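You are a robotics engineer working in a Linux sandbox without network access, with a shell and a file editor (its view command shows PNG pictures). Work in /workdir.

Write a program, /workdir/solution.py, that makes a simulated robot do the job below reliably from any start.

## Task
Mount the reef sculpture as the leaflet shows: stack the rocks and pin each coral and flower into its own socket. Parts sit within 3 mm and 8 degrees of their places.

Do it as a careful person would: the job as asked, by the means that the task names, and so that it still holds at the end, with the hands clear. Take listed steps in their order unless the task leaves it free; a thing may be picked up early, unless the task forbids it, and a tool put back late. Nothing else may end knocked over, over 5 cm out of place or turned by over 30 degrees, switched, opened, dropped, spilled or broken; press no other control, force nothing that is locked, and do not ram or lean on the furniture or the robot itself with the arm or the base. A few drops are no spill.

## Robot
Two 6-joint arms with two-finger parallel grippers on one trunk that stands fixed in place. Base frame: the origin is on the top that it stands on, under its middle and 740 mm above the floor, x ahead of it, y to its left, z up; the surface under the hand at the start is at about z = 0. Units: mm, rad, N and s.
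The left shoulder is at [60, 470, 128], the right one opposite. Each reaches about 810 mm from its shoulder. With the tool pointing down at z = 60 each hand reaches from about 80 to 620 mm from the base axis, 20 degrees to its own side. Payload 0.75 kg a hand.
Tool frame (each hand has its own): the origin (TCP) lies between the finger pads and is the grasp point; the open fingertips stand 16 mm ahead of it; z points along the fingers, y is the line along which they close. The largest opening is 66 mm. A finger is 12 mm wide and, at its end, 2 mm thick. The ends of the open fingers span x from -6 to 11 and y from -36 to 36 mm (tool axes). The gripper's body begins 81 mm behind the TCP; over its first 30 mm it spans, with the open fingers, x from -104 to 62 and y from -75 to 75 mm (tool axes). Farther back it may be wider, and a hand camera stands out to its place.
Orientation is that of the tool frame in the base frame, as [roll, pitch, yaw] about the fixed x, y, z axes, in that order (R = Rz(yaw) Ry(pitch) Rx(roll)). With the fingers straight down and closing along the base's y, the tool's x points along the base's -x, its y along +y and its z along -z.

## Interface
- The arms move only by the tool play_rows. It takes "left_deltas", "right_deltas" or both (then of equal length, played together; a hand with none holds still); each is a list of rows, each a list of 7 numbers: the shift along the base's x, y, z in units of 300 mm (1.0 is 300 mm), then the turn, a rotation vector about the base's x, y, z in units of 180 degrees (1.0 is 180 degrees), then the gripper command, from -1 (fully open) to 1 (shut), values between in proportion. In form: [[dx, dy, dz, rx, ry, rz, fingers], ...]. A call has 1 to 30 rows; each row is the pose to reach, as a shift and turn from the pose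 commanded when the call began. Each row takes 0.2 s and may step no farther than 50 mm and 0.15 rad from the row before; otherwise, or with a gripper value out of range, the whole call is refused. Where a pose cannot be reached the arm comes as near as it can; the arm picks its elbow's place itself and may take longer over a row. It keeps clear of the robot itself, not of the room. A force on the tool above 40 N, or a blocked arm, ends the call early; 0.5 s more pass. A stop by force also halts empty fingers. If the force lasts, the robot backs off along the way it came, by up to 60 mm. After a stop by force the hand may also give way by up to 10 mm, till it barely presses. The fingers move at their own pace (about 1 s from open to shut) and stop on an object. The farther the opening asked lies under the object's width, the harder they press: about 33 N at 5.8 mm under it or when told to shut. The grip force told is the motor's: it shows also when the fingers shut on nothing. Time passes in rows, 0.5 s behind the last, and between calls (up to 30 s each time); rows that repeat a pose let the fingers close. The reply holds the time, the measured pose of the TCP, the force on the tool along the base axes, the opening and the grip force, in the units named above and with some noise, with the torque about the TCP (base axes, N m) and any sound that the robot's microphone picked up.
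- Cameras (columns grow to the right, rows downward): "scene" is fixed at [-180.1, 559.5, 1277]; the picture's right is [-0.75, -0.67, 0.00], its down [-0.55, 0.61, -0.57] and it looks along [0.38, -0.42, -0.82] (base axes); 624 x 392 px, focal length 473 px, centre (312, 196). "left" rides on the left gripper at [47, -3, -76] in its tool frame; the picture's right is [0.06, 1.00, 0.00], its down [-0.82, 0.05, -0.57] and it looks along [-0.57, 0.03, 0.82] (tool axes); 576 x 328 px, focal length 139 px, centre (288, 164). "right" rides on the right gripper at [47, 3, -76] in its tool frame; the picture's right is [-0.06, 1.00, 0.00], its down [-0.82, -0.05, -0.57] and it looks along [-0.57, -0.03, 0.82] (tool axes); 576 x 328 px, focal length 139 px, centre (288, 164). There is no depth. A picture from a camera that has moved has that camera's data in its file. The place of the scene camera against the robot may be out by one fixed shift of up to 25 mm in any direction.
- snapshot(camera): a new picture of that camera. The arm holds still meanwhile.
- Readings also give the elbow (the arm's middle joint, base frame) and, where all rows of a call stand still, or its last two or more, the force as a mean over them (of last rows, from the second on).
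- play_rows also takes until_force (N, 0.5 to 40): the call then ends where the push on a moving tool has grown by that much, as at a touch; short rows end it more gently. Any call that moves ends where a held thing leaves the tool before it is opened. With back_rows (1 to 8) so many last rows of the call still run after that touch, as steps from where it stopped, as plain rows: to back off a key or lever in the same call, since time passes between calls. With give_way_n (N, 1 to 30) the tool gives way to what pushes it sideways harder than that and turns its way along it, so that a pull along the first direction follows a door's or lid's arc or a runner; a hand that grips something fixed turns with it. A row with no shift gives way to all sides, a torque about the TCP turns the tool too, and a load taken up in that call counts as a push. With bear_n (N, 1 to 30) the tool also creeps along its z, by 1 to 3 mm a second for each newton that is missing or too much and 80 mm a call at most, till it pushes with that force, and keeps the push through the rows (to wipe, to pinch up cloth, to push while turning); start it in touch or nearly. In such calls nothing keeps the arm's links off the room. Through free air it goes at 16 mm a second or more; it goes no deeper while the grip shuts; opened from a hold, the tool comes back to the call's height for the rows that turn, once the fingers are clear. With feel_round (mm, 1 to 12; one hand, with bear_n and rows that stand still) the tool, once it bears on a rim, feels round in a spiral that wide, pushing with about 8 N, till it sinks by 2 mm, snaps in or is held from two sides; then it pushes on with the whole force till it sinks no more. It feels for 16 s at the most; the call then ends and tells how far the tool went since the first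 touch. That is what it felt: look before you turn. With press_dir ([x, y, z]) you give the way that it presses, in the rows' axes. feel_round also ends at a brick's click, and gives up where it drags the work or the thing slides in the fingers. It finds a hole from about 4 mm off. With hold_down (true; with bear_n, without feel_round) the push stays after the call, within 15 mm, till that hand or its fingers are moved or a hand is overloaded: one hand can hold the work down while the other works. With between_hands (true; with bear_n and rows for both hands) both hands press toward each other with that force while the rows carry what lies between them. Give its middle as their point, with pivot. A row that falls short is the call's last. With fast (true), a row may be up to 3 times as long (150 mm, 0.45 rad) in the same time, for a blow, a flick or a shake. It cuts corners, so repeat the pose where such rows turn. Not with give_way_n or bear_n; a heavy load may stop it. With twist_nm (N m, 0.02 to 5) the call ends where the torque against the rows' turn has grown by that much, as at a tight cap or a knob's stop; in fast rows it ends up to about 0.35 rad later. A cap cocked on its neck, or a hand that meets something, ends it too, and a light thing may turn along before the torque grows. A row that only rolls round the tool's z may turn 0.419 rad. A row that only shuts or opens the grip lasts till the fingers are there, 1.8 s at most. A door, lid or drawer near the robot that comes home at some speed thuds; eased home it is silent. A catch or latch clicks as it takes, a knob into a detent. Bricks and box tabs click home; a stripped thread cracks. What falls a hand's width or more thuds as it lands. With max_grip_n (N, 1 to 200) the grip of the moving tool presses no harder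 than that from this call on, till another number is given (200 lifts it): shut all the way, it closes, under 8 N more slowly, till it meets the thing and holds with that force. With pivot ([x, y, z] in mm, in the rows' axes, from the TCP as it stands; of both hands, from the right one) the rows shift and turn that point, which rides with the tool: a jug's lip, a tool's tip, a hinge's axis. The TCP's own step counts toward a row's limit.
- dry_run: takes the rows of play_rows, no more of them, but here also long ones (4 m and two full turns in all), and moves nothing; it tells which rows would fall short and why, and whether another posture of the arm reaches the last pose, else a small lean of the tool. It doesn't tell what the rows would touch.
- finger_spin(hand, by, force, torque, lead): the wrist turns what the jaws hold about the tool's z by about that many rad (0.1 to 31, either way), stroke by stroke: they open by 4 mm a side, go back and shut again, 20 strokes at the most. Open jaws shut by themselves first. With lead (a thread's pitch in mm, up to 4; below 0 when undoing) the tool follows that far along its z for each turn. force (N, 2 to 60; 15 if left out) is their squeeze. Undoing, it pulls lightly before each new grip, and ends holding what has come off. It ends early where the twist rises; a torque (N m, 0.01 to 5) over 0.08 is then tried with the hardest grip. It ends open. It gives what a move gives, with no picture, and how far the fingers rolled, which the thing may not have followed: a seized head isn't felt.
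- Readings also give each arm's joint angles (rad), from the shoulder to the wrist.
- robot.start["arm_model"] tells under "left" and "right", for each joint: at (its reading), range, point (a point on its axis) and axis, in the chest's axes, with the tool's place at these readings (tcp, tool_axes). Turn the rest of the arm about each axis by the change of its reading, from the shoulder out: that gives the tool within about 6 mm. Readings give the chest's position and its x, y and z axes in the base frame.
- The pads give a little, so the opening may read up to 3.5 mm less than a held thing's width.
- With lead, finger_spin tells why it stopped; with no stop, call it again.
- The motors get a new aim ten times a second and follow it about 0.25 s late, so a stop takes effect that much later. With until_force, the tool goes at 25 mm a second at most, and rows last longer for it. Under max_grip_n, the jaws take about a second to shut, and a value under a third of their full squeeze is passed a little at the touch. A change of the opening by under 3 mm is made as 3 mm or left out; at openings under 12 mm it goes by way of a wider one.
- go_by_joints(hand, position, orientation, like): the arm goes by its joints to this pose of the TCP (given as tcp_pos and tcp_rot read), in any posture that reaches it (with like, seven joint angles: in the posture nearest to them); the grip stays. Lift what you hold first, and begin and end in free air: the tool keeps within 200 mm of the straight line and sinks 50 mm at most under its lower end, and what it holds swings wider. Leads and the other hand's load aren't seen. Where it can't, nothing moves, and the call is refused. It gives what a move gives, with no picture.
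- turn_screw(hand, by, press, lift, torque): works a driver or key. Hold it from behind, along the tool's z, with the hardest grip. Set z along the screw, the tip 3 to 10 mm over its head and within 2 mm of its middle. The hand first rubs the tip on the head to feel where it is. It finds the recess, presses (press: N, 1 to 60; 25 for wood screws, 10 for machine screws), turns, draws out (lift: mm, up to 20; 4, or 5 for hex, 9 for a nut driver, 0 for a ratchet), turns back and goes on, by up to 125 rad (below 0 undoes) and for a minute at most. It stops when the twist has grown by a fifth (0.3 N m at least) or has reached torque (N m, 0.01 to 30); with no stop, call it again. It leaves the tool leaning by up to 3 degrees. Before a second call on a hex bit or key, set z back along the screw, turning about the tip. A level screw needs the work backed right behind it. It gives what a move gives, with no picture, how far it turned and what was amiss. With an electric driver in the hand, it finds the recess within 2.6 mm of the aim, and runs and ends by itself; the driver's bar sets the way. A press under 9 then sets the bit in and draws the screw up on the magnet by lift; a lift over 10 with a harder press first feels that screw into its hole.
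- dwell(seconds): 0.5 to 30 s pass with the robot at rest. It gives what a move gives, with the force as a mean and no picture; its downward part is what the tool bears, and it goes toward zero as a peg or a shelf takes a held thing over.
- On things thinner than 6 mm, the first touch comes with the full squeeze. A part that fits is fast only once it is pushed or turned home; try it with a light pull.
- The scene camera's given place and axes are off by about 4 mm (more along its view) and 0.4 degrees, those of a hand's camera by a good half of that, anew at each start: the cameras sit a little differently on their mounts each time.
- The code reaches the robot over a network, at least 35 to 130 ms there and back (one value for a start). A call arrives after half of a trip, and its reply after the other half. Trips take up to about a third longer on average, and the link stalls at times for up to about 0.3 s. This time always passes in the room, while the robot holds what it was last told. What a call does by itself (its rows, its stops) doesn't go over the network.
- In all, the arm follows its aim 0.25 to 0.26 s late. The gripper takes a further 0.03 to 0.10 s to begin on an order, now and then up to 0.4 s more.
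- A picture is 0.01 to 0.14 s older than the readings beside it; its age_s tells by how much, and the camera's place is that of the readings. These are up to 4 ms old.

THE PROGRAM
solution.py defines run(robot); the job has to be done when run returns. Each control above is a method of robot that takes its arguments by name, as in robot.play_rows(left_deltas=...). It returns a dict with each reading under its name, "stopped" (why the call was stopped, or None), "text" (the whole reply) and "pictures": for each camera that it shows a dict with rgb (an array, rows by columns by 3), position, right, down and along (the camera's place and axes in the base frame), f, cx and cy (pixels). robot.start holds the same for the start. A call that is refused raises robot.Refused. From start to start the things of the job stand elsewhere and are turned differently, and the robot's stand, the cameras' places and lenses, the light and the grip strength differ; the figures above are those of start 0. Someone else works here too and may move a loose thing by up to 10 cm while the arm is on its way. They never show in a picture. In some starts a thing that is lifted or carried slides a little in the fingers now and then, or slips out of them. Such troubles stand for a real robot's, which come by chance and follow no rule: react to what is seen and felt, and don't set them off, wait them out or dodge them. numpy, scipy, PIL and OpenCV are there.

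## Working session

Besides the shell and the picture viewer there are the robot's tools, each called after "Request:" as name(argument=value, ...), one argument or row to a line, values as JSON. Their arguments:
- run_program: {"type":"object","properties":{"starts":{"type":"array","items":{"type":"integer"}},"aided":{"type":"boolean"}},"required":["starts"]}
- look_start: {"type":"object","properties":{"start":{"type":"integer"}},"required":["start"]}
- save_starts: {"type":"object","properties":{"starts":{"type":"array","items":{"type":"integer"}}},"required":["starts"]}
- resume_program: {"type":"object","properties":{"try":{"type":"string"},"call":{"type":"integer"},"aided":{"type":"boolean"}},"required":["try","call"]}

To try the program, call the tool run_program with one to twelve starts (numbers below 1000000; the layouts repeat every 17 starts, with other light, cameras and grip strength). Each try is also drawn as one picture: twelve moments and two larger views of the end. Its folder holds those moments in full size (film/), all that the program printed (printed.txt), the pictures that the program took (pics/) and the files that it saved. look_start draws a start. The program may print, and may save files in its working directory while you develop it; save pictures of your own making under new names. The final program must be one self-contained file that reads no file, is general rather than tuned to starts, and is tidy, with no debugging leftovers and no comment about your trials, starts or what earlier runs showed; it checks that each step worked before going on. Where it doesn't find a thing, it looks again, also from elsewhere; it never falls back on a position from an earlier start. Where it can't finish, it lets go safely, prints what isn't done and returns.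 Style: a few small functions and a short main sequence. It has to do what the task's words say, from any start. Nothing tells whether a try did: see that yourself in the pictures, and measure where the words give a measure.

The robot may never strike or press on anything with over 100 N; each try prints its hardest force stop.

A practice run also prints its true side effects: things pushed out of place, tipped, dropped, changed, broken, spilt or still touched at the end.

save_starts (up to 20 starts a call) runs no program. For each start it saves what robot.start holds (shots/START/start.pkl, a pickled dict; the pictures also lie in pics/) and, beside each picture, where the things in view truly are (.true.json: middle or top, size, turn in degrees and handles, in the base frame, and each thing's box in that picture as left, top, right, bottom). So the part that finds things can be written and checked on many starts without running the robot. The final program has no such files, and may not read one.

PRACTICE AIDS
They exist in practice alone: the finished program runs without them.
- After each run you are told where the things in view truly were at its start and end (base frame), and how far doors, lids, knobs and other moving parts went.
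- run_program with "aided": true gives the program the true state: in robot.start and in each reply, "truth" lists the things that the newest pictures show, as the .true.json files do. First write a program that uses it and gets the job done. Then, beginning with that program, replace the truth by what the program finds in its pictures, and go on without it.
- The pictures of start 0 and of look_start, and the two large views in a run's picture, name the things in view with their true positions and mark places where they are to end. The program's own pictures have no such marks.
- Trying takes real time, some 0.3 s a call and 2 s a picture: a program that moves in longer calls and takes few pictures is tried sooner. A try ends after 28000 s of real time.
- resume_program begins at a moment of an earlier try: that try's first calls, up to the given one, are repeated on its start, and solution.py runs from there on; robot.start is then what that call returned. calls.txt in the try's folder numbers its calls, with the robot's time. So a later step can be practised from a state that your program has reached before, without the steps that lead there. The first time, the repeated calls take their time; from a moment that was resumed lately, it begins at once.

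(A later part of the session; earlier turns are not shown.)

Request:
run_program(
  starts=[0],
  aided=true,
)

```text
start 0: the program ran to its end; ended at 38 s after 35 calls; force stops 0; side effects: none; picture: runs/002_start0/film.png
truly, at the start (base frame, mm): reef base middle [350.0, -40.0, 27.0], turned -90.0 degrees; middle rock middle [445.0, 250.0, 46.0], turned -84.0 degrees; peak rock middle [245.0, 185.0, 39.0], turned -90.0 degrees; pinned rose middle [245.0, -415.0, 24.0], turned -121.0 degrees; pinned tube sponge middle [245.0, 335.0, 32.0], turned 51.0 degrees; pinned dahlia middle [584.0, -311.0, 19.0], turned 13.0 degrees; pinned branch coral middle [325.0, 260.0, 27.0], turned -43.0 degrees; pinned lettuce coral middle [470.0, -415.0, 27.0], turned -58.0 degrees; pinned rose middle [320.0, -340.0, 24.0], turned -27.0 degrees; pinned tube sponge middle [395.0, -265.0, 32.0], turned 67.0 degrees; pinned dahlia middle [316.0, 485.0, 16.0], turned 0.0 degrees; pinned lettuce coral middle [159.0, 337.0, 20.0], turned 156.0 degrees; pinned branch coral middle [661.0, -406.0, 20.0], turned 110.0 degrees; pinned lettuce coral middle [220.0, -475.0, 20.0], turned 76.0 degrees; pinned rose middle [185.0, -333.0, 17.0], turned 77.0 degrees; pinned branch coral middle [427.0, 451.0, 20.0], turned -103.0 degrees
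truly, at the end (base frame, mm): reef base middle [350.0, -40.0, 27.0], turned -90.0 degrees; middle rock middle [445.0, 250.0, 46.0], turned -84.0 degrees; peak rock middle [245.0, 185.0, 39.0], turned -90.0 degrees; pinned rose middle [245.0, -415.0, 24.0], turned -121.0 degrees; pinned tube sponge middle [245.0, 335.0, 32.0], turned 51.0 degrees; pinned dahlia middle [584.0, -311.0, 19.0], turned 13.0 degrees; pinned branch coral middle [325.0, 260.0, 27.0], turned -43.0 degrees; pinned lettuce coral middle [470.0, -415.0, 27.0], turned -58.0 degrees; pinned rose middle [320.0, -340.0, 24.0], turned -27.0 degrees; pinned tube sponge middle [395.0, -265.0, 32.0], turned 67.0 degrees; pinned dahlia middle [316.0, 485.0, 16.0], turned 0.0 degrees; pinned lettuce coral middle [159.0, 337.0, 20.0], turned 156.0 degrees; pinned branch coral middle [661.0, -406.0, 20.0], turned 110.0 degrees; pinned lettuce coral middle [220.0, -475.0, 20.0], turned 76.0 degrees; pinned rose middle [185.0, -333.0, 17.0], turned 77.0 degrees; pinned branch coral middle [427.0, 451.0, 20.0], turned -103.0 degrees
oral', 'centre': [159.0, 337.0, 20.0], 'size': [34.0, 34.0, 39.0], 'yaw': 156.0, 'tilt': 0, 'foot_top_z': [0.0, 39.0]}, {'name': 'pinned branch coral', 'centre': [661.0, -406.0, 20.0], 'size': [34.0, 34.0, 41.0], 'yaw': 110.0, 'tilt': 0, 'foot_top_z': [0.0, 41.0]}, {'name': 'pinned lettuce coral', 'centre': [220.0, -475.0, 20.0], 'size': [34.0, 34.0, 39.0], 'yaw': 76.0, 'tilt': 0, 'foot_top_z': [0.0, 39.0]}, {'name': 'pinned rose', 'centre': [185.0, -333.0, 17.0], 'size': [34.0, 34.0, 34.0], 'yaw': 77.0, 'tilt': 0, 'foot_top_z': [0.0, 34.0]}, {'name': 'pinned branch coral', 'centre': [427.0, 451.0, 20.0], 'size': [34.0, 34.0, 41.0], 'yaw': -103.0, 'tilt': 180, 'foot_top_z': [0.0, 41.0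]}]}
move right [320, -340, 70] err [-0.1  0.5  3.3] [ 0.1 -0.5  0.1] None [] t 3.5 1.21
snap right None 0.43
move right [320, -340, 70] err [-1.2 -1.7  0.4] [-0.5  0.1  0. ] None [] t 5.7 1.45
snap right None 0.74
move right [320, -340, 40] err [-0.4 -1.6  5. ] [ 0.  -0.5  0.3] None [] t 7.0 0.98
snap right None 0.43
move right [320, -340, 120] err [-5.4 -1.4 -5.2] [0.1 1.1 0.5] None [] t 9.1 1.54
move right [395, -265, 75] err [-6.1 -5.  -2.6] [-0.1  0.7  0.3] None [] t 10.9 1.3
snap right None 0.67
move right [350, -60, 140] err [-2.9 -5.8 -5.3] [-0.2  0.3 -0.1] None [] t 13.4 1.57
snap right None 0.61
move right [330, -100, 90] err [-3.1 -1.8 -8.7] [-0.6  0.9  0.6] None [] t 14.9 0.98
snap right None 0.42
snap scene None 0.45
move right [330, -300, 200] err [-2.7  0.  -4.2] [0.1 0.8 0.1] None [] t 17.5 1.69
move left [316, 485, 120] err [ 0.2 -2.1  3.2] [ 0.   0.2 -0.2] None [] t 19.8 1.58
snap left None 0.5
move left [316, 485, 45] err [-0.4 -1.5  6.3] [-0.  -0.6 -0.2] None [] t 21.5 1.14
snap left None 0.6
move left [427, 451, 80] err [-1.9  0.8  4.1] [ 0.  -0.6  0.5] None [] t 23.6 1.43
snap left None 0.62
move left [427, 451, 40] err [-1.   0.8  4.2] [ 0.1 -0.6  0.3] None [] t 25.1 0.99
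snap left None 0.42
move left [427, 451, 130] err [-4.9 -0.2 -0.1] [-0.6  0.2  0.3] None [] t 27.5 1.62
move left [445, 250, 130] err [-3.6  2.6  0.1] [0.1 0.3 0.1] None [] t 29.7 1.73
snap left None 0.51
move left [445, 250, 100] err [-2.4  3.2 -5.8] [0.5 0.8 0.2] None [] t 31.8 1.4
snap left None 0.45
move left [245, 185, 100] err [ 0.3  3.4 -3.6] [ 0.5  0.  -0. ] None [] t 34.4 1.71
snap left None 0.64
move left [245, 185, 75] err [0.1 3.2 0.1] [ 0.2 -0.1  0.2] None [] t 36.1 1.19
snap left None 0.58
move left [245, 335, 200] err [-2.5  1.9  1.4] [ 0.2 -0.  -0.3] None [] t 38.4 1.59
```

```bash
cd /workdir; ls runs/002_start0 runs/002_start0/*/ | head -80; cut -c1-900 runs/002_start0/printed.txt | head -32; head -20 runs/002_start0/calls.txt | cut -c1-200
```

```text
runs/002_start0:
calls.txt
film
film.png
log.pkl
pics
printed.txt
solution.py

runs/002_start0/film/:
00_0s.png
01_6s.png
02_6s.png
03_11s.png
04_15s.png
05_15s.png
06_22s.png
07_22s.png
08_27s.png
09_34s.png
10_34s.png
11_38s.png

runs/002_start0/pics/:
000_left.json
000_left.png
000_right.json
000_right.png
000_scene.json
000_scene.png
002_right.json
002_right.png
004_right.json
004_right.png
007_right.json
007_right.png
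009_right.json
009_right.png
013_right.json
013_right.png
015_right.json
015_right.png
017_right.json
017_right.png
018_scene.json
018_scene.png
021_left.json
021_left.png
024_left.json
024_left.png
026_left.json
026_left.png
028_left.json
028_left.png
032_left.json
032_left.png
034_left.json
034_left.png
037_left.json
037_left.png
039_left.json
039_left.png
['Refused', 'start']
move right [320, -340, 150] err [-0.2  1.6  2.8] [ 0.1 -0.5 -0. ] None [] t 1.8 1.34
time: 1.8
left_tcp_pos: [396.8, 471.2, 277.0]
left_tcp_rot: [-3.14, -0.015, 3.141]
left_ft_force: [2.0, 0.2, 1.6]
left_mean force: [2.4, -0.07, 1.56]
left_wrist_torque: [-0.02, 0.05, 0.05]
left_gripper_width: 66.0
left_grip_force: 0.1
left_joint angles: [-0.003, -0.052, 0.0, 1.47, 0.002, 1.742, -0.005]
left_elbow: [104.1, 470.1, 431.0]
right_tcp_pos: [319.8, -338.4, 152.8]
right_tcp_rot: [3.14, 0.009, -3.142]
right_ft_force: [1.4, 0.7, 1.8]
right_mean force: [0.44, -0.25, 1.49]
right_wrist_torque: [-0.06, 0.08, 0.01]
right_gripper_width: 66.0
right_grip_force: 0.0
right_joint angles: [0.469, -0.194, 0.0, 2.039, -0.002, 1.29, 0.469]
right_elbow: [60.9, -469.8, 434.0]
right joints allow a turn about the tool's z of: [2.443, -3.491]
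chest position: [-0.1, -0.0, 127.9]
chest axes: [[1.0, 0.0, 0.0], [0.0, 1.0, 0.0], [0.0, 0.0, 1.0]]
{'stopped': None, 'time': 1.8, 'left_tcp_pos': [396.8, 471.2, 277.0], 'left_tcp_rot': [-3.14, -0.015, 3.141], 'left_ft_force': [2.0, 0.2, 1.6], 'left_mean force': [2.4, -0.07, 1.56], 'left_wrist_torque': [-0.02, 0.05, 0.05], 'left_gripper_width': 66.0, 'left_grip_force': 0.1, 'left_joint angles': [-0.003, -0.052, 0.0, 1.47, 0.002, 1.742, -0.005], 'left_elbow': [104.1, 470.1, 431.0], 'right_tcp_pos': [319.8, -338.4, 152.8], 'right_tcp_rot': [3.14, 0.009, -3.142], 'right_ft_force': [1.4, 0.7, 1.8], 'right_mean force': [0.44, -0.25, 1.49], 'right_wrist_torque': [-0.06, 0.08, 0.01], 'right_gripper_width': 66.0, 'right_grip_force': 0.0, 'right_joint angles': [0.469, -0.194, 0.0, 2.039, -0.002, 1.29, 0.469], 'right_elbow': [60.9, -469.8, 434.0], "right joints allow a turn about the tool's z of": [2.443, -3.491], 'chest position': [-0.1, -0.0, 127.9], 'chest axes': [[1.0, 0.0, 0.0], [0.0, 1.0, 
snap right None 0.66
taken
{'stopped': None, 'taken': '', 'truth': [{'name': 'reef base', 'centre': [350.0, -40.0, 27.0], 'size': [272.0, 226.0, 54.0], 'yaw': -90.0, 'tilt': 0, 'foot_top_z': [0.0, 54.0]}, {'name': 'middle rock', 'centre': [445.0, 250.0, 46.0], 'size': [156.0, 124.0, 51.0], 'yaw': -84.0, 'tilt': 0, 'foot_top_z': [20.0, 71.0]}, {'name': 'peak rock', 'centre': [245.0, 185.0, 39.0], 'size': [54.0, 54.0, 37.0], 'yaw': -90.0, 'tilt': 0, 'foot_top_z': [20.0, 57.0]}, {'name': 'pinned rose', 'centre': [245.0, -415.0, 24.0], 'size': [34.0, 34.0, 34.0], 'yaw': -121.0, 'tilt': 0, 'foot_top_z': [7.0, 41.0]}, {'name': 'pinned tube sponge', 'centre': [245.0, 335.0, 32.0], 'size': [34.0, 34.0, 50.0], 'yaw': 51.0, 'tilt': 0, 'foot_top_z': [7.0, 57.0]}, {'name': 'pinned dahlia', 'centre': [584.0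, -311.0, 19.0], 'size': [34.0, 34.0, 38.0], 'yaw': 13.0, 'tilt': 0, 'foot_top_z': [0.0, 38.0]}, {'name': 'pinned branch c
move right [320, -340, 70] err [-0.1  0.5  3.3] [ 0.1 -0.5  0.1] None [] t 3.5 1.21
snap right None 0.43
move right [320, -340, 70] err [-1.2 -1.7  0.4] [-0.5  0.1  0. ] None [] t 5.7 1.45
snap right None 0.74
1 1.8 s play_rows
2 1.9 s snapshot
3 3.5 s play_rows
4 3.6 s snapshot
5 5.7 s play_rows
6 5.8 s snapshot
7 7.0 s play_rows
8 7.1 s snapshot
9 9.1 s play_rows
10 10.9 s play_rows
11 11.0 s snapshot
12 13.4 s play_rows
13 13.5 s snapshot
14 14.9 s play_rows
15 15.0 s snapshot
16 15.1 s snapshot
17 17.5 s play_rows
18 19.8 s play_rows
19 19.9 s snapshot
20 21.5 s play_rows
```

View /workdir/runs/002_start0/film.png

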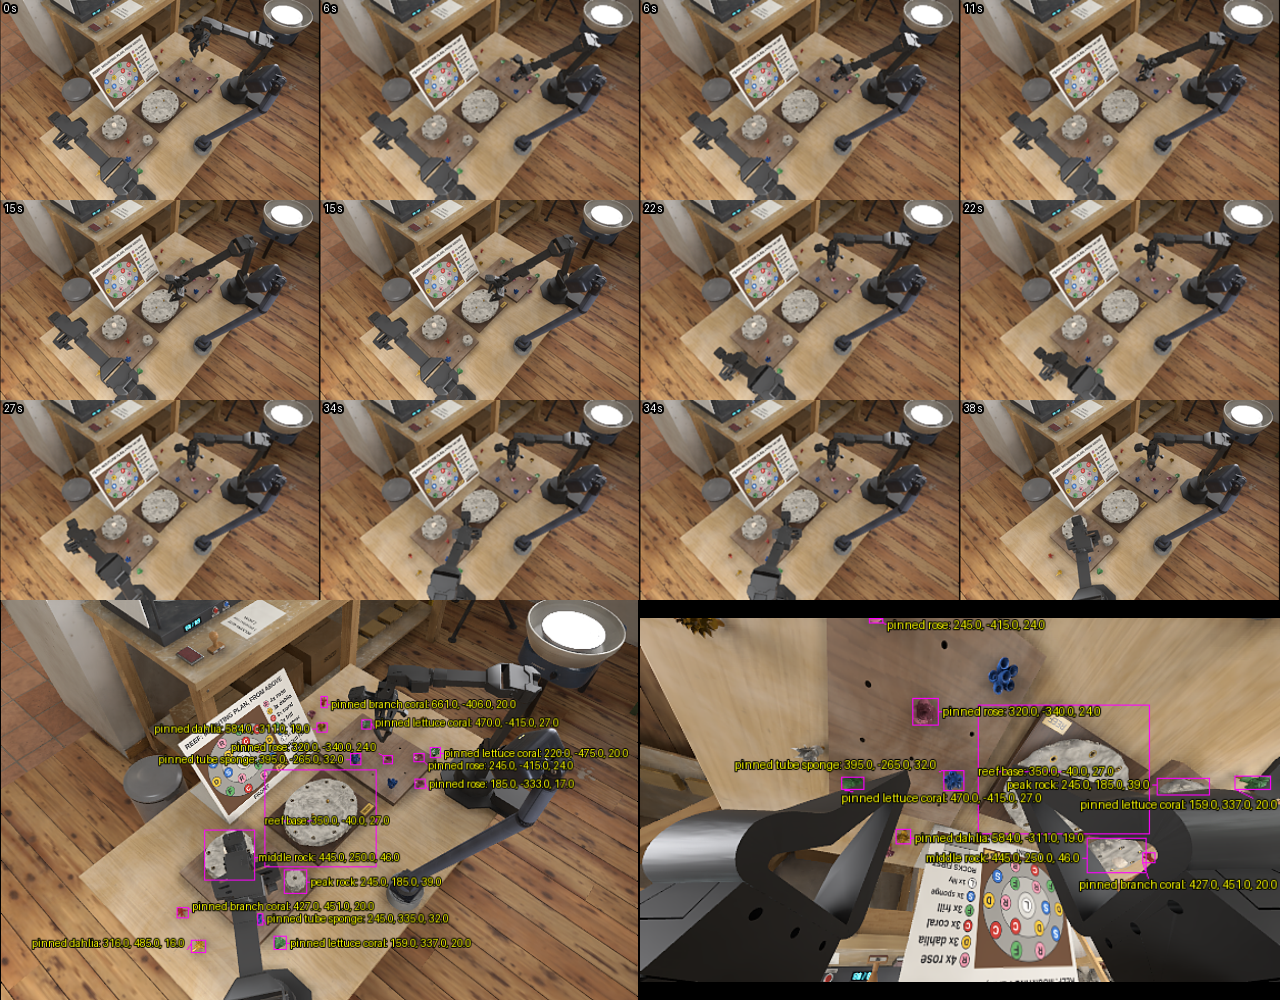

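```bash
cd /workdir; cat > mont.py <<'EOF'
import sys, glob
from PIL import Image, ImageDraw
def mont(files, out, crop=None, scale=2, cols=3, rot=True):
    ims=[]
    for f in files:
        im=Image.open(f).convert('RGB')
        if crop and 'scene' not in f: im=im.crop(crop)
        if rot and 'scene' not in f: im=im.rotate(180)
        im=im.resize((int(im.width*scale),int(im.height*scale)),Image.LANCZOS)
        ImageDraw.Draw(im).text((3,3),f.split('/')[-1],fill=(255,255,0))
        ims.append(im)
    w=max(i.width for i in ims); h=max(i.height for i in ims)
    W=Image.new('RGB',(w*cols,h*((len(ims)+cols-1)//cols)))
    for k,i in enumerate(ims): W.paste(i,(w*(k%cols),h*(k//cols)))
    W.save(out)
EOF
python3 -c "
from mont import *
f=[x for x in sorted(glob.glob('runs/002_start0/pics/*.png')) if 'scene' not in x and '/000_' not in x]
mont(f[1:7],'v/a.png',(168,0,408,200),2.6)
mont(f[7:],'v/b.png',(168,0,408,200),2,4)
"
```

```text
(no output)
```

View /workdir/v/a.png

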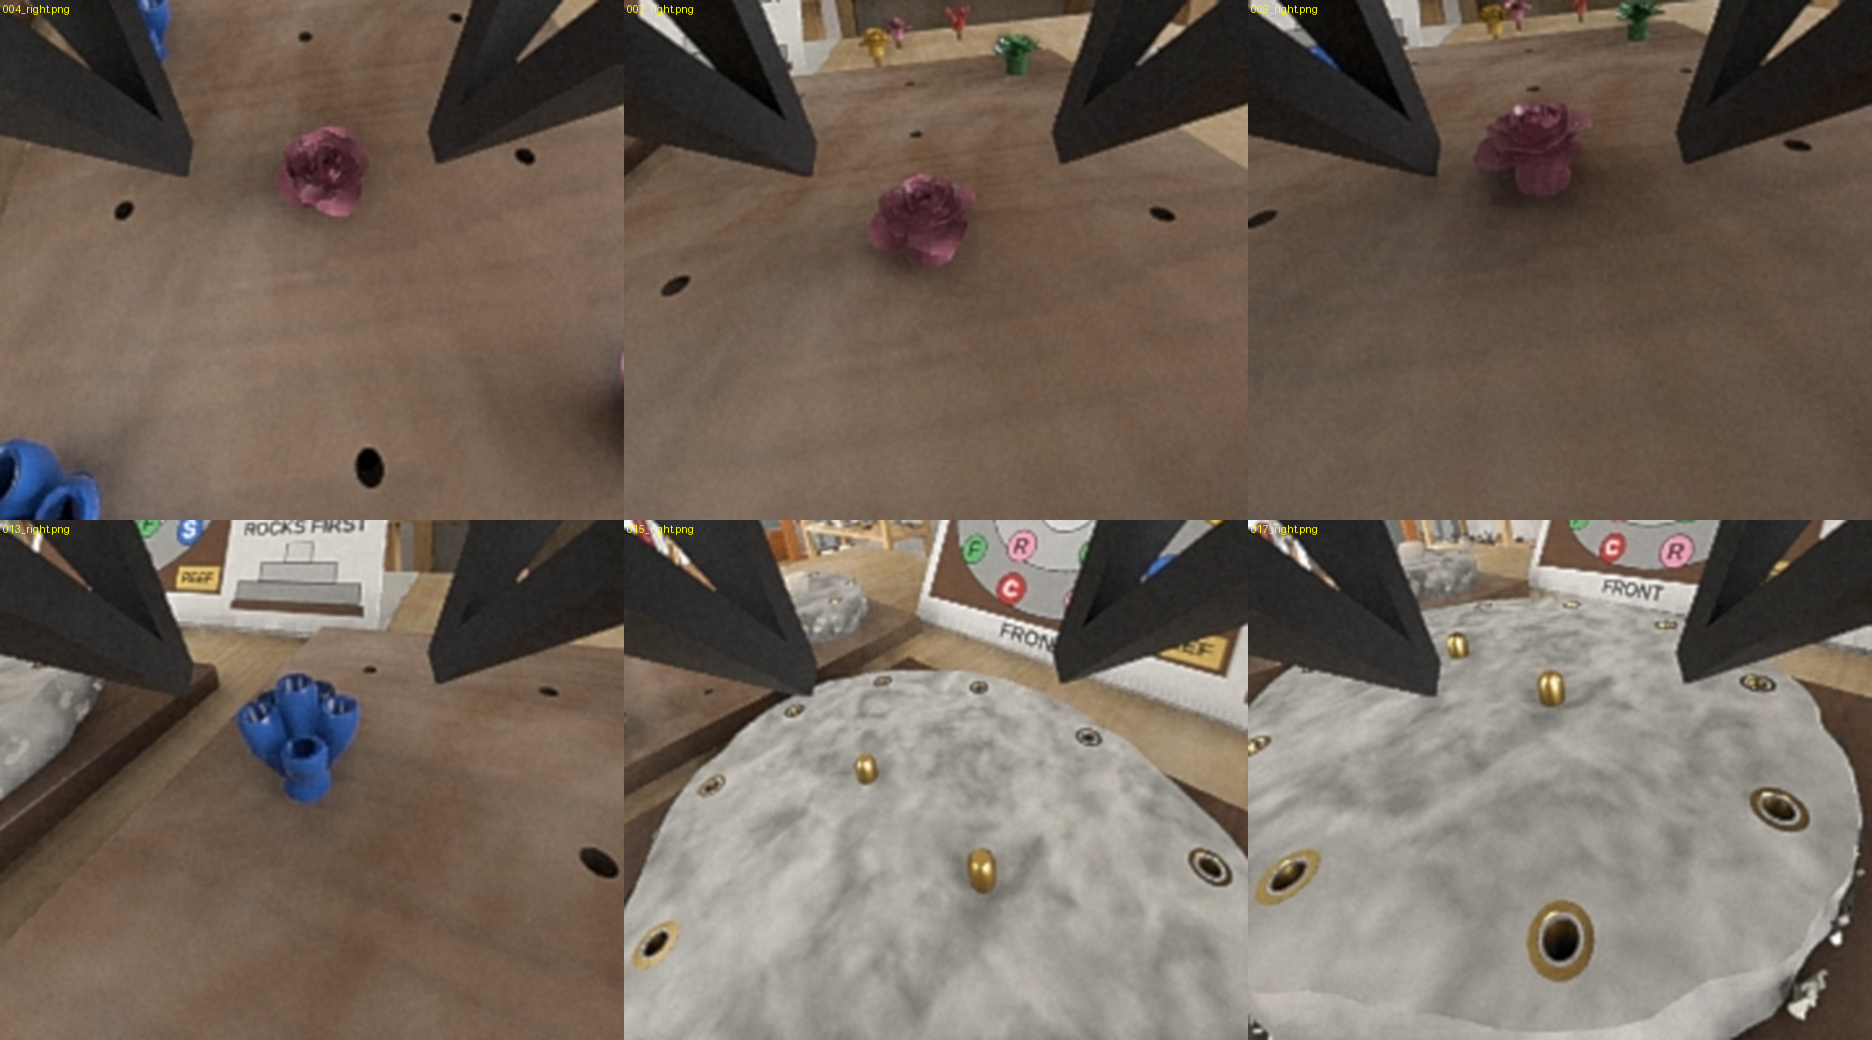

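View /workdir/v/b.png

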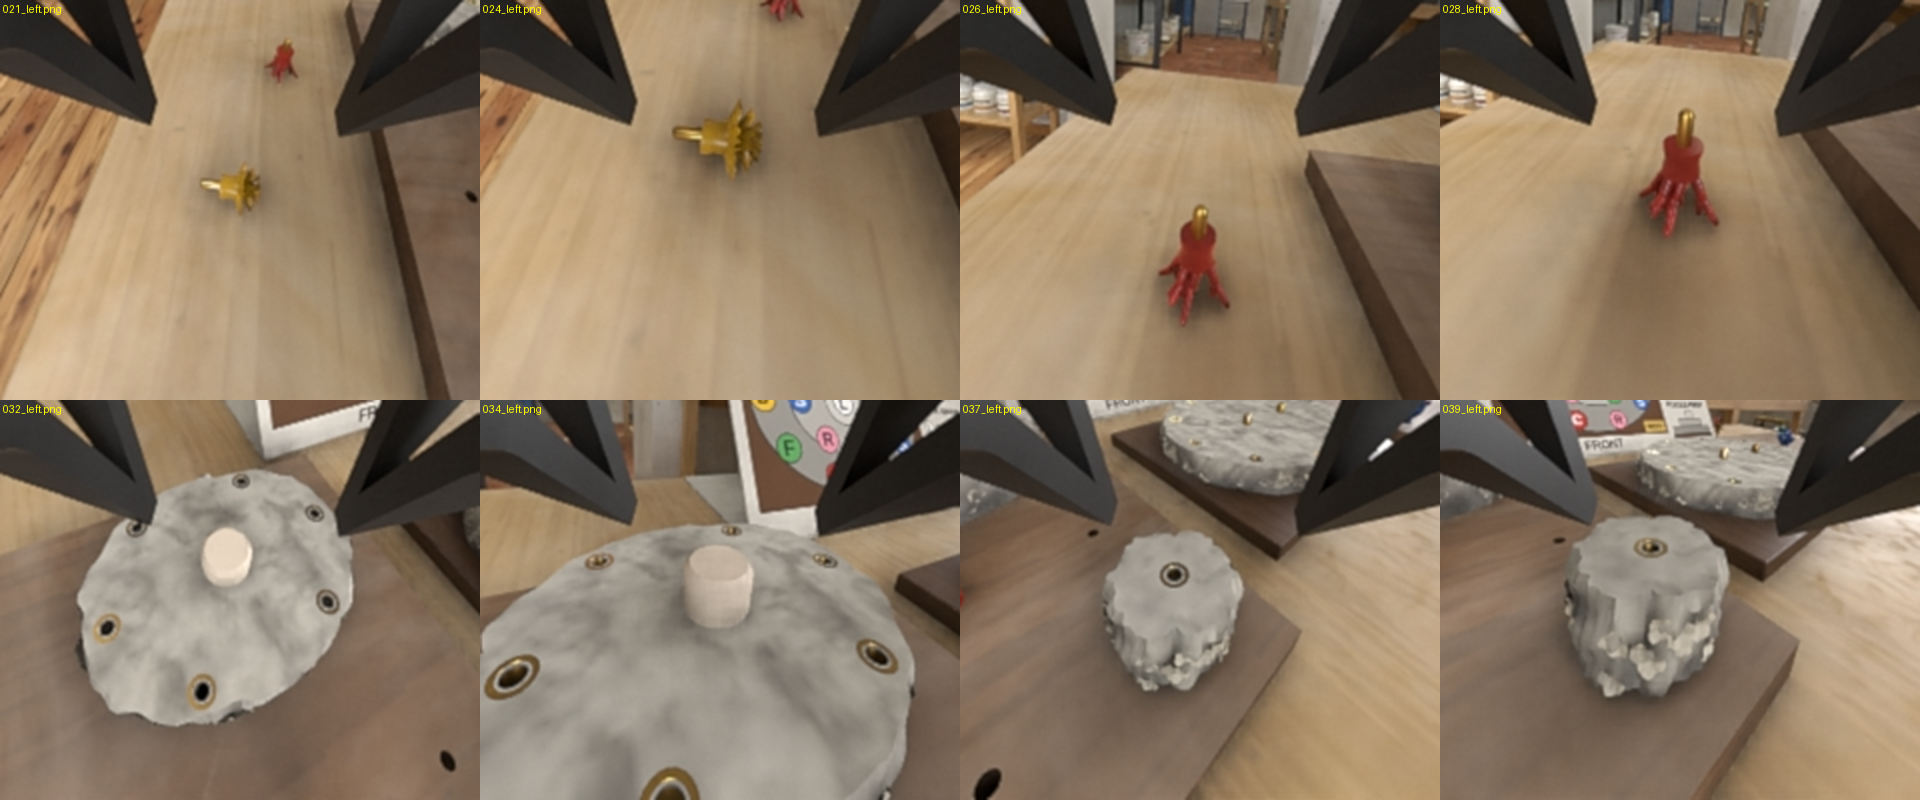

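```bash
cd /workdir; cat > t1.py <<'EOF'
import pickle, numpy as np
from scipy.spatial.transform import Rotation as Rot
np.set_printoptions(precision=2,suppress=True,linewidth=160)
st=pickle.load(open('shots/0/start.pkl','rb'))
log=pickle.load(open('runs/002_start0/log.pkl','rb'))
def fk(m,q):
    R=np.eye(3);t=np.zeros(3)
    for a,p,q0,qi in zip(m['axis'],m['point'],m['at'],q):
        a=np.array(a);p=np.array(p)
        if not a.any(): continue
        Ri=Rot.from_rotvec(a/np.linalg.norm(a)*(qi-q0)).as_matrix()
        t=t+R@(p-Ri@p);R=R@Ri
    return R@np.array(m['tcp'])+t+[0,0,128], R@np.array(m['tool_axes']).T
for e in log:
    if e[0]=='move':
        h=e[1];r=e[4]
        p,R=fk(st['arm_model'][h],r[h+'_joint angles'])
        Q=Rot.from_euler('xyz',r[h+'_tcp_rot'])
        last=(np.array(r[h+'_tcp_pos']),Q.as_matrix())
        print(h,np.array(r[h+'_joint angles']),p-r[h+'_tcp_pos'],np.degrees((Rot.from_matrix(R)*Q.inv()).as_rotvec()), r[h+'_mean force'])
    elif e[1]!='scene':
        pic=e[2]['pictures'][e[1]]
        p,R=last
        print('    cam',R.T@(pic['position']-p),(R.T@pic['along']*100),(R.T@pic['right']*100), pic['age_s'])
for s in range(17):
    st=pickle.load(open(f'shots/{s}/start.pkl','rb'))
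    o=[]
    for h in ('left','right'):
        pic=st['pictures'][h];R=Rot.from_euler('xyz',st[h+'_tcp_rot']).as_matrix()
        o+=[R.T@(pic['position']-st[h+'_tcp_pos']),R.T@pic['along'],pic['f'],pic['rgb'].shape[:2]]
    print(s,*o,st['left_tcp_pos'],st['right_tcp_pos'],st['pictures']['scene']['f'])
EOF
python3 t1.py
```

```text
right [ 0.47 -0.19  0.    2.04 -0.    1.29  0.47] [-0.26 -0.5   0.12] [-0.02  0.08  0.01] [0.44, -0.25, 1.49]
    cam [ 46.02   2.   -75.41] [-57.31  -3.3   81.88] [-5.84 99.83 -0.07] 0.075
right [ 0.47 -0.08  0.    2.21 -0.    1.    0.46] [ 0.06 -0.11 -0.01] [0.02 0.04 0.04] [0.29, 0.58, 1.77]
    cam [ 46.12   1.89 -74.92] [-57.31  -3.37  81.88] [-5.99 99.82 -0.07] 0.079
right [ 0.73 -0.3   0.    2.59 -0.85  0.54  1.4 ] [0.1  0.1  0.04] [-0.01 -0.02  0.11] [2.85, 1.94, -0.01]
    cam [ 46.22   2.24 -74.45] [-57.45  -3.26  81.79] [-5.92 99.82 -0.18] 0.098
right [ 0.73 -0.21  0.    2.64 -1.08  0.45  1.66] [-0.13 -0.04 -0.09] [-0.08 -0.01 -0.07] [0.83, 0.2, 2.02]
    cam [ 46.97   2.49 -74.45] [-57.4   -3.5   81.82] [-6.05 99.81  0.02] 0.103
right [ 0.41 -0.5   0.    2.56  0.15  0.5  -0.23] [ 0.15 -0.24  0.3 ] [ 0.   -0.08 -0.1 ] [-0.24, 0.91, -2.58]
right [ 0.55 -0.05  0.    2.33 -0.04  0.27  0.06] [-0.09  0.21 -0.02] [-0.09  0.04  0.01] [-1.9, -2.26, 0.09]
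    cam [ 46.68   1.98 -74.96] [-57.36  -3.44  81.84] [-5.97 99.83  0.01] 0.096
right [ 0.97  0.19  0.    1.73 -0.07  0.71  0.15] [ 0.32 -0.17  0.15] [ 0.03  0.05 -0.08] [-2.64, -4.31, -0.32]
    cam [ 46.98   1.73 -75.02] [-57.47  -3.34  81.77] [-5.99 99.82 -0.13] 0.093
right [ 0.96  0.13  0.    2.05 -0.1   0.38  0.16] [-0.22 -0.37 -0.34] [-0.09  0.05  0.05] [2.62, 4.02, -1.39]
    cam [ 47.26   1.41 -75.04] [-57.39  -3.31  81.83] [-5.92 99.83 -0.11] 0.086
right [ 0.56 -0.12  0.    1.82  0.01  1.46  0.04] [-0.01  0.48  0.11] [-0.03  0.04 -0.02] [0.07, 0.37, -2.1]
left [-0.05 -0.27  0.    2.21  0.    1.2  -0.05] [-0.36  0.2  -0.29] [-0.04  0.09  0.09] [3.91, -0.61, 0.13]
    cam [ 47.11  -3.34 -75.26] [-57.33   3.51  81.86] [ 6.05 99.82 -0.04] 0.076
left [-0.05 -0.14  0.    2.37  0.    0.91 -0.06] [ 0.24 -0.14  0.42] [ 0.06 -0.08 -0.08] [0.48, 0.12, 1.38]
    cam [ 46.74  -3.32 -75.37] [-57.42   3.66  81.79] [ 6.06 99.82 -0.21] 0.084
left [ 0.08 -0.15  0.    2.39 -0.17  0.28  0.23] [ 0.36 -0.17  0.56] [ 0.02 -0.07 -0.13] [0.32, 1.02, 1.93]
    cam [ 46.86  -2.94 -74.96] [-57.37   3.43  81.83] [ 5.86 99.83 -0.07] 0.079
left [ 0.08 -0.03  0.    2.44 -0.41  0.12  0.48] [-0.15 -0.19 -0.28] [ 0.02 -0.02  0.02] [0.8, 0.08, 1.67]
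    cam [ 47.15  -3.39 -75.05] [-57.49   3.61  81.75] [ 6.03 99.82 -0.17] 0.105
left [ 0.05  0.06  0.    1.83  0.01  1.25 -0.3 ] [-0.01  0.3  -0.04] [ 0.02 -0.03  0.04] [-4.1, -0.25, -0.66]
left [ 0.52  0.31  0.    1.49  0.    1.35 -0.01] [ 0.37 -0.03  0.41] [-0.06 -0.06  0.06] [-4.76, 2.27, -0.98]
    cam [ 46.76  -2.9  -74.96] [-57.29   3.44  81.89] [ 5.99 99.82 -0.01] 0.085
left [ 0.51  0.06  0.    2.09  0.01  0.4  -0.02] [-0.13  0.63 -0.57] [0.05 0.14 0.01] [4.49, -1.8, -1.0]
    cam [ 47.06  -2.75 -75.08] [-57.33   3.45  81.87] [ 5.94 99.82 -0.05] 0.103
left [ 1.02 -0.16  0.    2.25 -0.08  0.72  0.2 ] [ 0.1  -0.26  0.31] [-0.03  0.02 -0.02] [1.51, -1.92, -1.85]
    cam [ 46.53  -2.7  -75.28] [-57.32   3.51  81.86] [ 6.07 99.81 -0.02] 0.101
left [ 1.05 -0.21  0.    2.48 -0.4   0.28  0.53] [ 0.2  -0.47  0.48] [-0.09 -0.06  0.02] [2.5, -3.3, -1.39]
    cam [ 46.46  -2.96 -75.09] [-57.33   3.5   81.86] [ 5.96 99.83 -0.09] 0.105
left [ 0.63 -0.44  0.    2.09 -0.    1.49  0.1 ] [-0.02  0.31 -0.05] [-0.01  0.02  0.02] [-0.81, 0.27, -1.55]
0 [ 46.74  -2.89 -75.22] [-0.57  0.03  0.82] 138.7 (328, 576) [ 46.15   2.33 -74.98] [-0.57 -0.03  0.82] 138.7 (328, 576) [396.1, 471.2, 277.5] [322.9, -338.6, 283.2] 472.7
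1 [ 46.14  -2.81 -75.34] [-0.57  0.03  0.82] 138.7 (328, 576) [ 46.01   3.3  -74.9 ] [-0.57 -0.03  0.82] 138.7 (328, 576) [396.4, 468.8, 300.5] [327.4, -390.2, 307.8] 412.8
2 [ 46.74  -2.84 -75.33] [-0.57  0.03  0.82] 138.7 (328, 576) [ 46.53   3.45 -75.14] [-0.57 -0.04  0.82] 138.7 (328, 576) [395.9, 470.9, 270.2] [387.6, -458.1, 276.7] 354.3
3 [ 46.74  -2.88 -75.52] [-0.57  0.03  0.82] 138.7 (328, 576) [ 46.27   3.31 -75.27] [-0.57 -0.03  0.82] 138.7 (328, 576) [334.8, 109.7, 221.2] [361.2, -260.9, 246.6] 538.5
4 [ 47.48  -2.93 -75.21] [-0.57  0.03  0.82] 138.7 (328, 576) [ 48.08   2.29 -74.9 ] [-0.57 -0.04  0.82] 138.7 (328, 576) [335.9, 105.8, 221.2] [394.8, -471.7, 213.0] 416.9
5 [ 46.38  -2.98 -75.14] [-0.57  0.03  0.82] 138.7 (328, 576) [ 45.61   2.82 -75.15] [-0.57 -0.03  0.82] 138.7 (328, 576) [347.0, 61.3, 220.3] [394.9, -469.9, 213.6] 538.5
6 [ 47.44  -2.88 -75.61] [-0.57  0.03  0.82] 138.7 (328, 576) [ 47.71   2.48 -75.16] [-0.57 -0.03  0.82] 138.7 (328, 576) [351.3, 31.6, 218.9] [290.0, -302.5, 328.5] 372.2
7 [ 47.02  -2.79 -75.72] [-0.57  0.03  0.82] 138.7 (328, 576) [ 47.75   2.17 -75.17] [-0.58 -0.04  0.82] 138.7 (328, 576) [287.5, 2.7, 219.5] [355.1, -360.3, 278.6] 421.9
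8 [ 47.28  -2.41 -75.1 ] [-0.57  0.04  0.82] 138.7 (328, 576) [ 47.99   2.7  -75.18] [-0.57 -0.03  0.82] 138.7 (328, 576) [349.7, 43.8, 220.5] [283.9, -211.7, 292.0] 485.3
9 [ 46.42  -2.34 -75.3 ] [-0.57  0.03  0.82] 138.7 (328, 576) [ 46.84   4.1  -74.9 ] [-0.57 -0.03  0.82] 138.7 (328, 576) [286.7, 20.7, 220.3] [314.0, -277.2, 329.1] 538.5
10 [ 47.54  -3.   -75.32] [-0.57  0.03  0.82] 138.7 (328, 576) [ 47.6    1.64 -74.86] [-0.57 -0.03  0.82] 138.7 (328, 576) [394.2, 468.8, 201.9] [285.8, -415.9, 326.8] 538.5
11 [ 46.78  -2.58 -75.54] [-0.57  0.03  0.82] 138.7 (328, 576) [ 46.14   3.8  -75.13] [-0.57 -0.03  0.82] 138.7 (328, 576) [394.3, 469.3, 201.6] [394.4, -471.5, 202.0] 347.2
12 [ 46.72  -2.54 -75.4 ] [-0.57  0.03  0.82] 138.7 (328, 576) [ 47.27   3.57 -75.15] [-0.57 -0.03  0.82] 138.7 (328, 576) [286.8, 23.2, 220.4] [328.8, -335.9, 275.6] 538.5
13 [ 47.53  -3.01 -75.21] [-0.57  0.04  0.82] 138.7 (328, 576) [ 47.57   1.95 -75.04] [-0.57 -0.03  0.82] 138.7 (328, 576) [350.0, 41.4, 220.5] [378.9, -270.1, 251.9] 538.5
14 [ 47.53  -3.13 -75.52] [-0.57  0.04  0.82] 138.7 (328, 576) [ 47.7    1.73 -74.86] [-0.57 -0.03  0.82] 138.7 (328, 576) [350.4, 40.6, 220.0] [287.9, -303.6, 303.6] 538.5
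15 [ 47.19  -2.8  -75.34] [-0.57  0.03  0.82] 138.7 (328, 576) [ 47.56   1.95 -75.35] [-0.58 -0.03  0.82] 138.7 (328, 576) [396.1, 468.9, 295.7] [261.3, -368.8, 303.6] 457.6
16 [ 47.63  -3.09 -75.22] [-0.57  0.03  0.82] 138.7 (328, 576) [ 47.08   1.95 -75.03] [-0.57 -0.03  0.82] 138.7 (328, 576) [346.5, 66.0, 220.6] [394.6, -468.3, 216.1] 538.5
```

```bash
cd /workdir; mkdir -p exp; cat > exp/lib.py <<'EOF'
import numpy as np, time, pickle
from scipy.spatial.transform import Rotation as Rot
np.set_printoptions(precision=2,suppress=True,linewidth=170)
def rz(a): c,s=np.cos(a),np.sin(a); return np.array([[c,-s,0],[s,c,0],[0,0,1]])
def ry(a): c,s=np.cos(a),np.sin(a); return np.array([[c,0,s],[0,1,0],[-s,0,c]])
def rx(a): c,s=np.cos(a),np.sin(a); return np.array([[1,0,0],[0,c,-s],[0,s,c]])
def rotvec(R): return Rot.from_matrix(R).as_rotvec()
def expm(w): return Rot.from_rotvec(w).as_matrix()
L1,L2,L3,BEND=305.9,300.0,199.7,0.1957
LO=np.array([-3.05,-1.81,0.04,-3.05,-1.83,-3.05]);HI=np.array([3.05,1.22,3.10,3.05,2.19,3.05])
SH={'left':np.array([60,470,128.]),'right':np.array([60,-470,128.])}
SG={'left':np.array([-1,1,1,-1,1,-1.]),'right':np.ones(6)}
def fk(h,a):
    R1=rz(a[0]);e=SH[h]+R1@ry(a[1]+BEND)@[0,0,L1]
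    R3=R1@ry(a[1]+a[2]);w=e+R3[:,2]*L2
    R=R3@rz(a[3])@ry(a[4])@rz(a[5])
    return w+R[:,2]*L3,R
def ik(h,p,R,near=None):
    w=p-R[:,2]*L3-SH[h];r=np.hypot(w[0],w[1]);d=np.linalg.norm(w)
    if d>L1+L2-1: return None
    a0=np.arctan2(w[1],w[0]);g=np.arctan2(r,w[2])
    up=g-np.arccos((L1*L1+d*d-L2*L2)/(2*L1*d));fo=g+np.arccos((L2*L2+d*d-L1*L1)/(2*L2*d))
    M=(rz(a0)@ry(fo)).T@R;out=[]
    for s in (1,-1):
        a4=s*np.arccos(np.clip(M[2,2],-1,1));a3=np.arctan2(s*M[1,2],s*M[0,2]);a5=np.arctan2(s*M[2,1],-s*M[2,0])
        a=np.array([a0,up-BEND,fo-up+BEND,a3,a4,a5])
        if (a>LO).all() and (a<HI).all(): out.append(a)
    if not out: return None
    n=np.zeros(6) if near is None else near
    return min(out,key=lambda a:np.abs(a-n)[3]+0.3*np.abs(a-n)[5])
def tool(yaw,pitch): return rz(np.radians(yaw))@ry(np.pi-np.radians(pitch))
def radial(h,p): return np.degrees(np.arctan2(p[1]-SH[h][1],p[0]-SH[h][0]))
def angles(r,h): return np.delete(r[h+'_joint angles'],2)*SG[h]
def pose(r,h): return np.array(r[h+'_tcp_pos']),Rot.from_euler('xyz',r[h+'_tcp_rot']).as_matrix()
class Bot:
    def __init__(s,robot):
        s.robot=robot;s.r=robot.start;s.log=[('start',robot.start)]
        s.cmd={h:pose(s.r,h) for h in SH};s.g={h:-1 for h in SH}
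    def play(s,h,poses,hold=1,g=None,say=False,**kw):
        if g is not None: s.g[h]=g
        poses=list(poses)+[poses[-1]]*hold
        while poses:
            p0,R0=s.cmd[h];ch,poses=poses[:30],poses[30:]
            rows=[[*((p-p0)/300),*(rotvec(R@R0.T)/np.pi),s.g[h]] for p,R in ch]
            s.r=r=s.robot.play_rows(**{h+'_deltas':[[float(v) for v in x] for x in rows]},**kw)
            s.cmd[h]=ch[-1]
            s.log.append(('move',h,ch[-1],r,kw))
            if r['stopped']:
                s.cmd[h]=pose(r,h);print('STOP',r['stopped']);break
        if say: s.say(h)
        return s.r
    def say(s,h,tag=''):
        r=s.r;p,R=pose(r,h)
        print(tag,h,'t',r['time'],'p',p,'err',p-s.cmd[h][0],np.degrees(rotvec(R@s.cmd[h][1].T)),'F',r.get(h+'_mean force',r[h+'_ft_force']),'w',r[h+'_gripper_width'],r[h+'_grip_force'],
              *[l for l in r['text'].split('\n') if not l.startswith(('left','right','chest','time'))])
    def line(s,h,p,R=None,step=30,**kw):
        p0,R0=s.cmd[h];R=R0 if R is None else R;p=np.array(p,float);w=rotvec(R@R0.T)
        n=int(max(1,np.ceil(np.linalg.norm(p-p0)/step),np.ceil(np.linalg.norm(w)/0.13)))
        return s.play(h,[(p0+(p-p0)*k/n,expm(w*k/n)@R0) for k in range(1,n+1)],**kw)
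    def by(s,h,d,**kw): return s.line(h,s.cmd[h][0]+d,**kw)
    def joint(s,h,p,R,**kw):
        a=angles(s.r,h);a0=ik(h,*s.cmd[h],a);a0=a if a0 is None else a0
        a1=ik(h,np.array(p,float),R,a0*0.5)
        if a1 is None: print('no ik',p);return None
        n=1
        while True:
            P=[s.cmd[h]]+[fk(h,a0+(a1-a0)*k/n) for k in range(1,n+1)]
            if np.abs(a1-a0).max()/n<0.25 and all(np.linalg.norm(x[0]-y[0])<45 and np.linalg.norm(rotvec(x[1]@y[1].T))<0.14 for x,y in zip(P,P[1:])): break
            n+=1
        return s.play(h,P[1:],**kw)
    def grip(s,h,width,**kw):
        return s.play(h,[s.cmd[h]],g=float(np.clip(1-width/33,-1,1)),**kw)
    def snap(s,c):
        r=s.robot.snapshot(camera=c);s.log.append(('snap',c,r,s.r));return r['pictures'][c]
    def save(s): pickle.dump(s.log,open('log.pkl','wb'))
EOF
cat > exp/e2.py <<'EOF'
def run(robot):
    b=Bot(robot);rng=np.random.default_rng(1)
    by=[t for t in robot.start['truth'] if t['name']=='reef base'][0]['centre'][1]
    for h in SH: b.line(h,[300,SH[h][1],230],tool(0,0))
    b.snap('scene')
    for h in ('right','left'):
        sg=1 if h=='left' else -1
        n=0
        while n<44:
            if n<28: p=np.array([rng.uniform(250,410),by+rng.uniform(-110,110),rng.uniform(95,190)])
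            else: p=np.array([rng.uniform(230,500),by+sg*rng.uniform(250,400),rng.uniform(115,200)])
            pit=rng.uniform(0,45);yaw=radial(h,p)+rng.uniform(-35,35)
            R=tool(yaw,pit)@rz(rng.choice([0,0,0,rng.uniform(-1.5,1.5)]) if pit<25 else 0)
            a=ik(h,p,R)
            if a is None or abs(a[4])<0.2: continue
            if n==28: b.line(h,[330,by+sg*200,200],tool(radial(h,[330,by+sg*200]),10))
            b.joint(h,p,R,hold=2,say=True);b.snap(h);n+=1
            if n in (5,15):
                for d in ([15,0,0],[-15,0,0],[0,15,0],[0,-15,0],[0,0,15],[0,0,-15]):
                    b.play(h,[(p+d,R)]*3+[(p,R)],hold=2,say=True);b.snap(h)
        b.line(h,[300,SH[h][1],230],tool(0,0))
    b.save()
EOF
cat exp/lib.py exp/e2.py > solution.py
```

```text
(no output)
```

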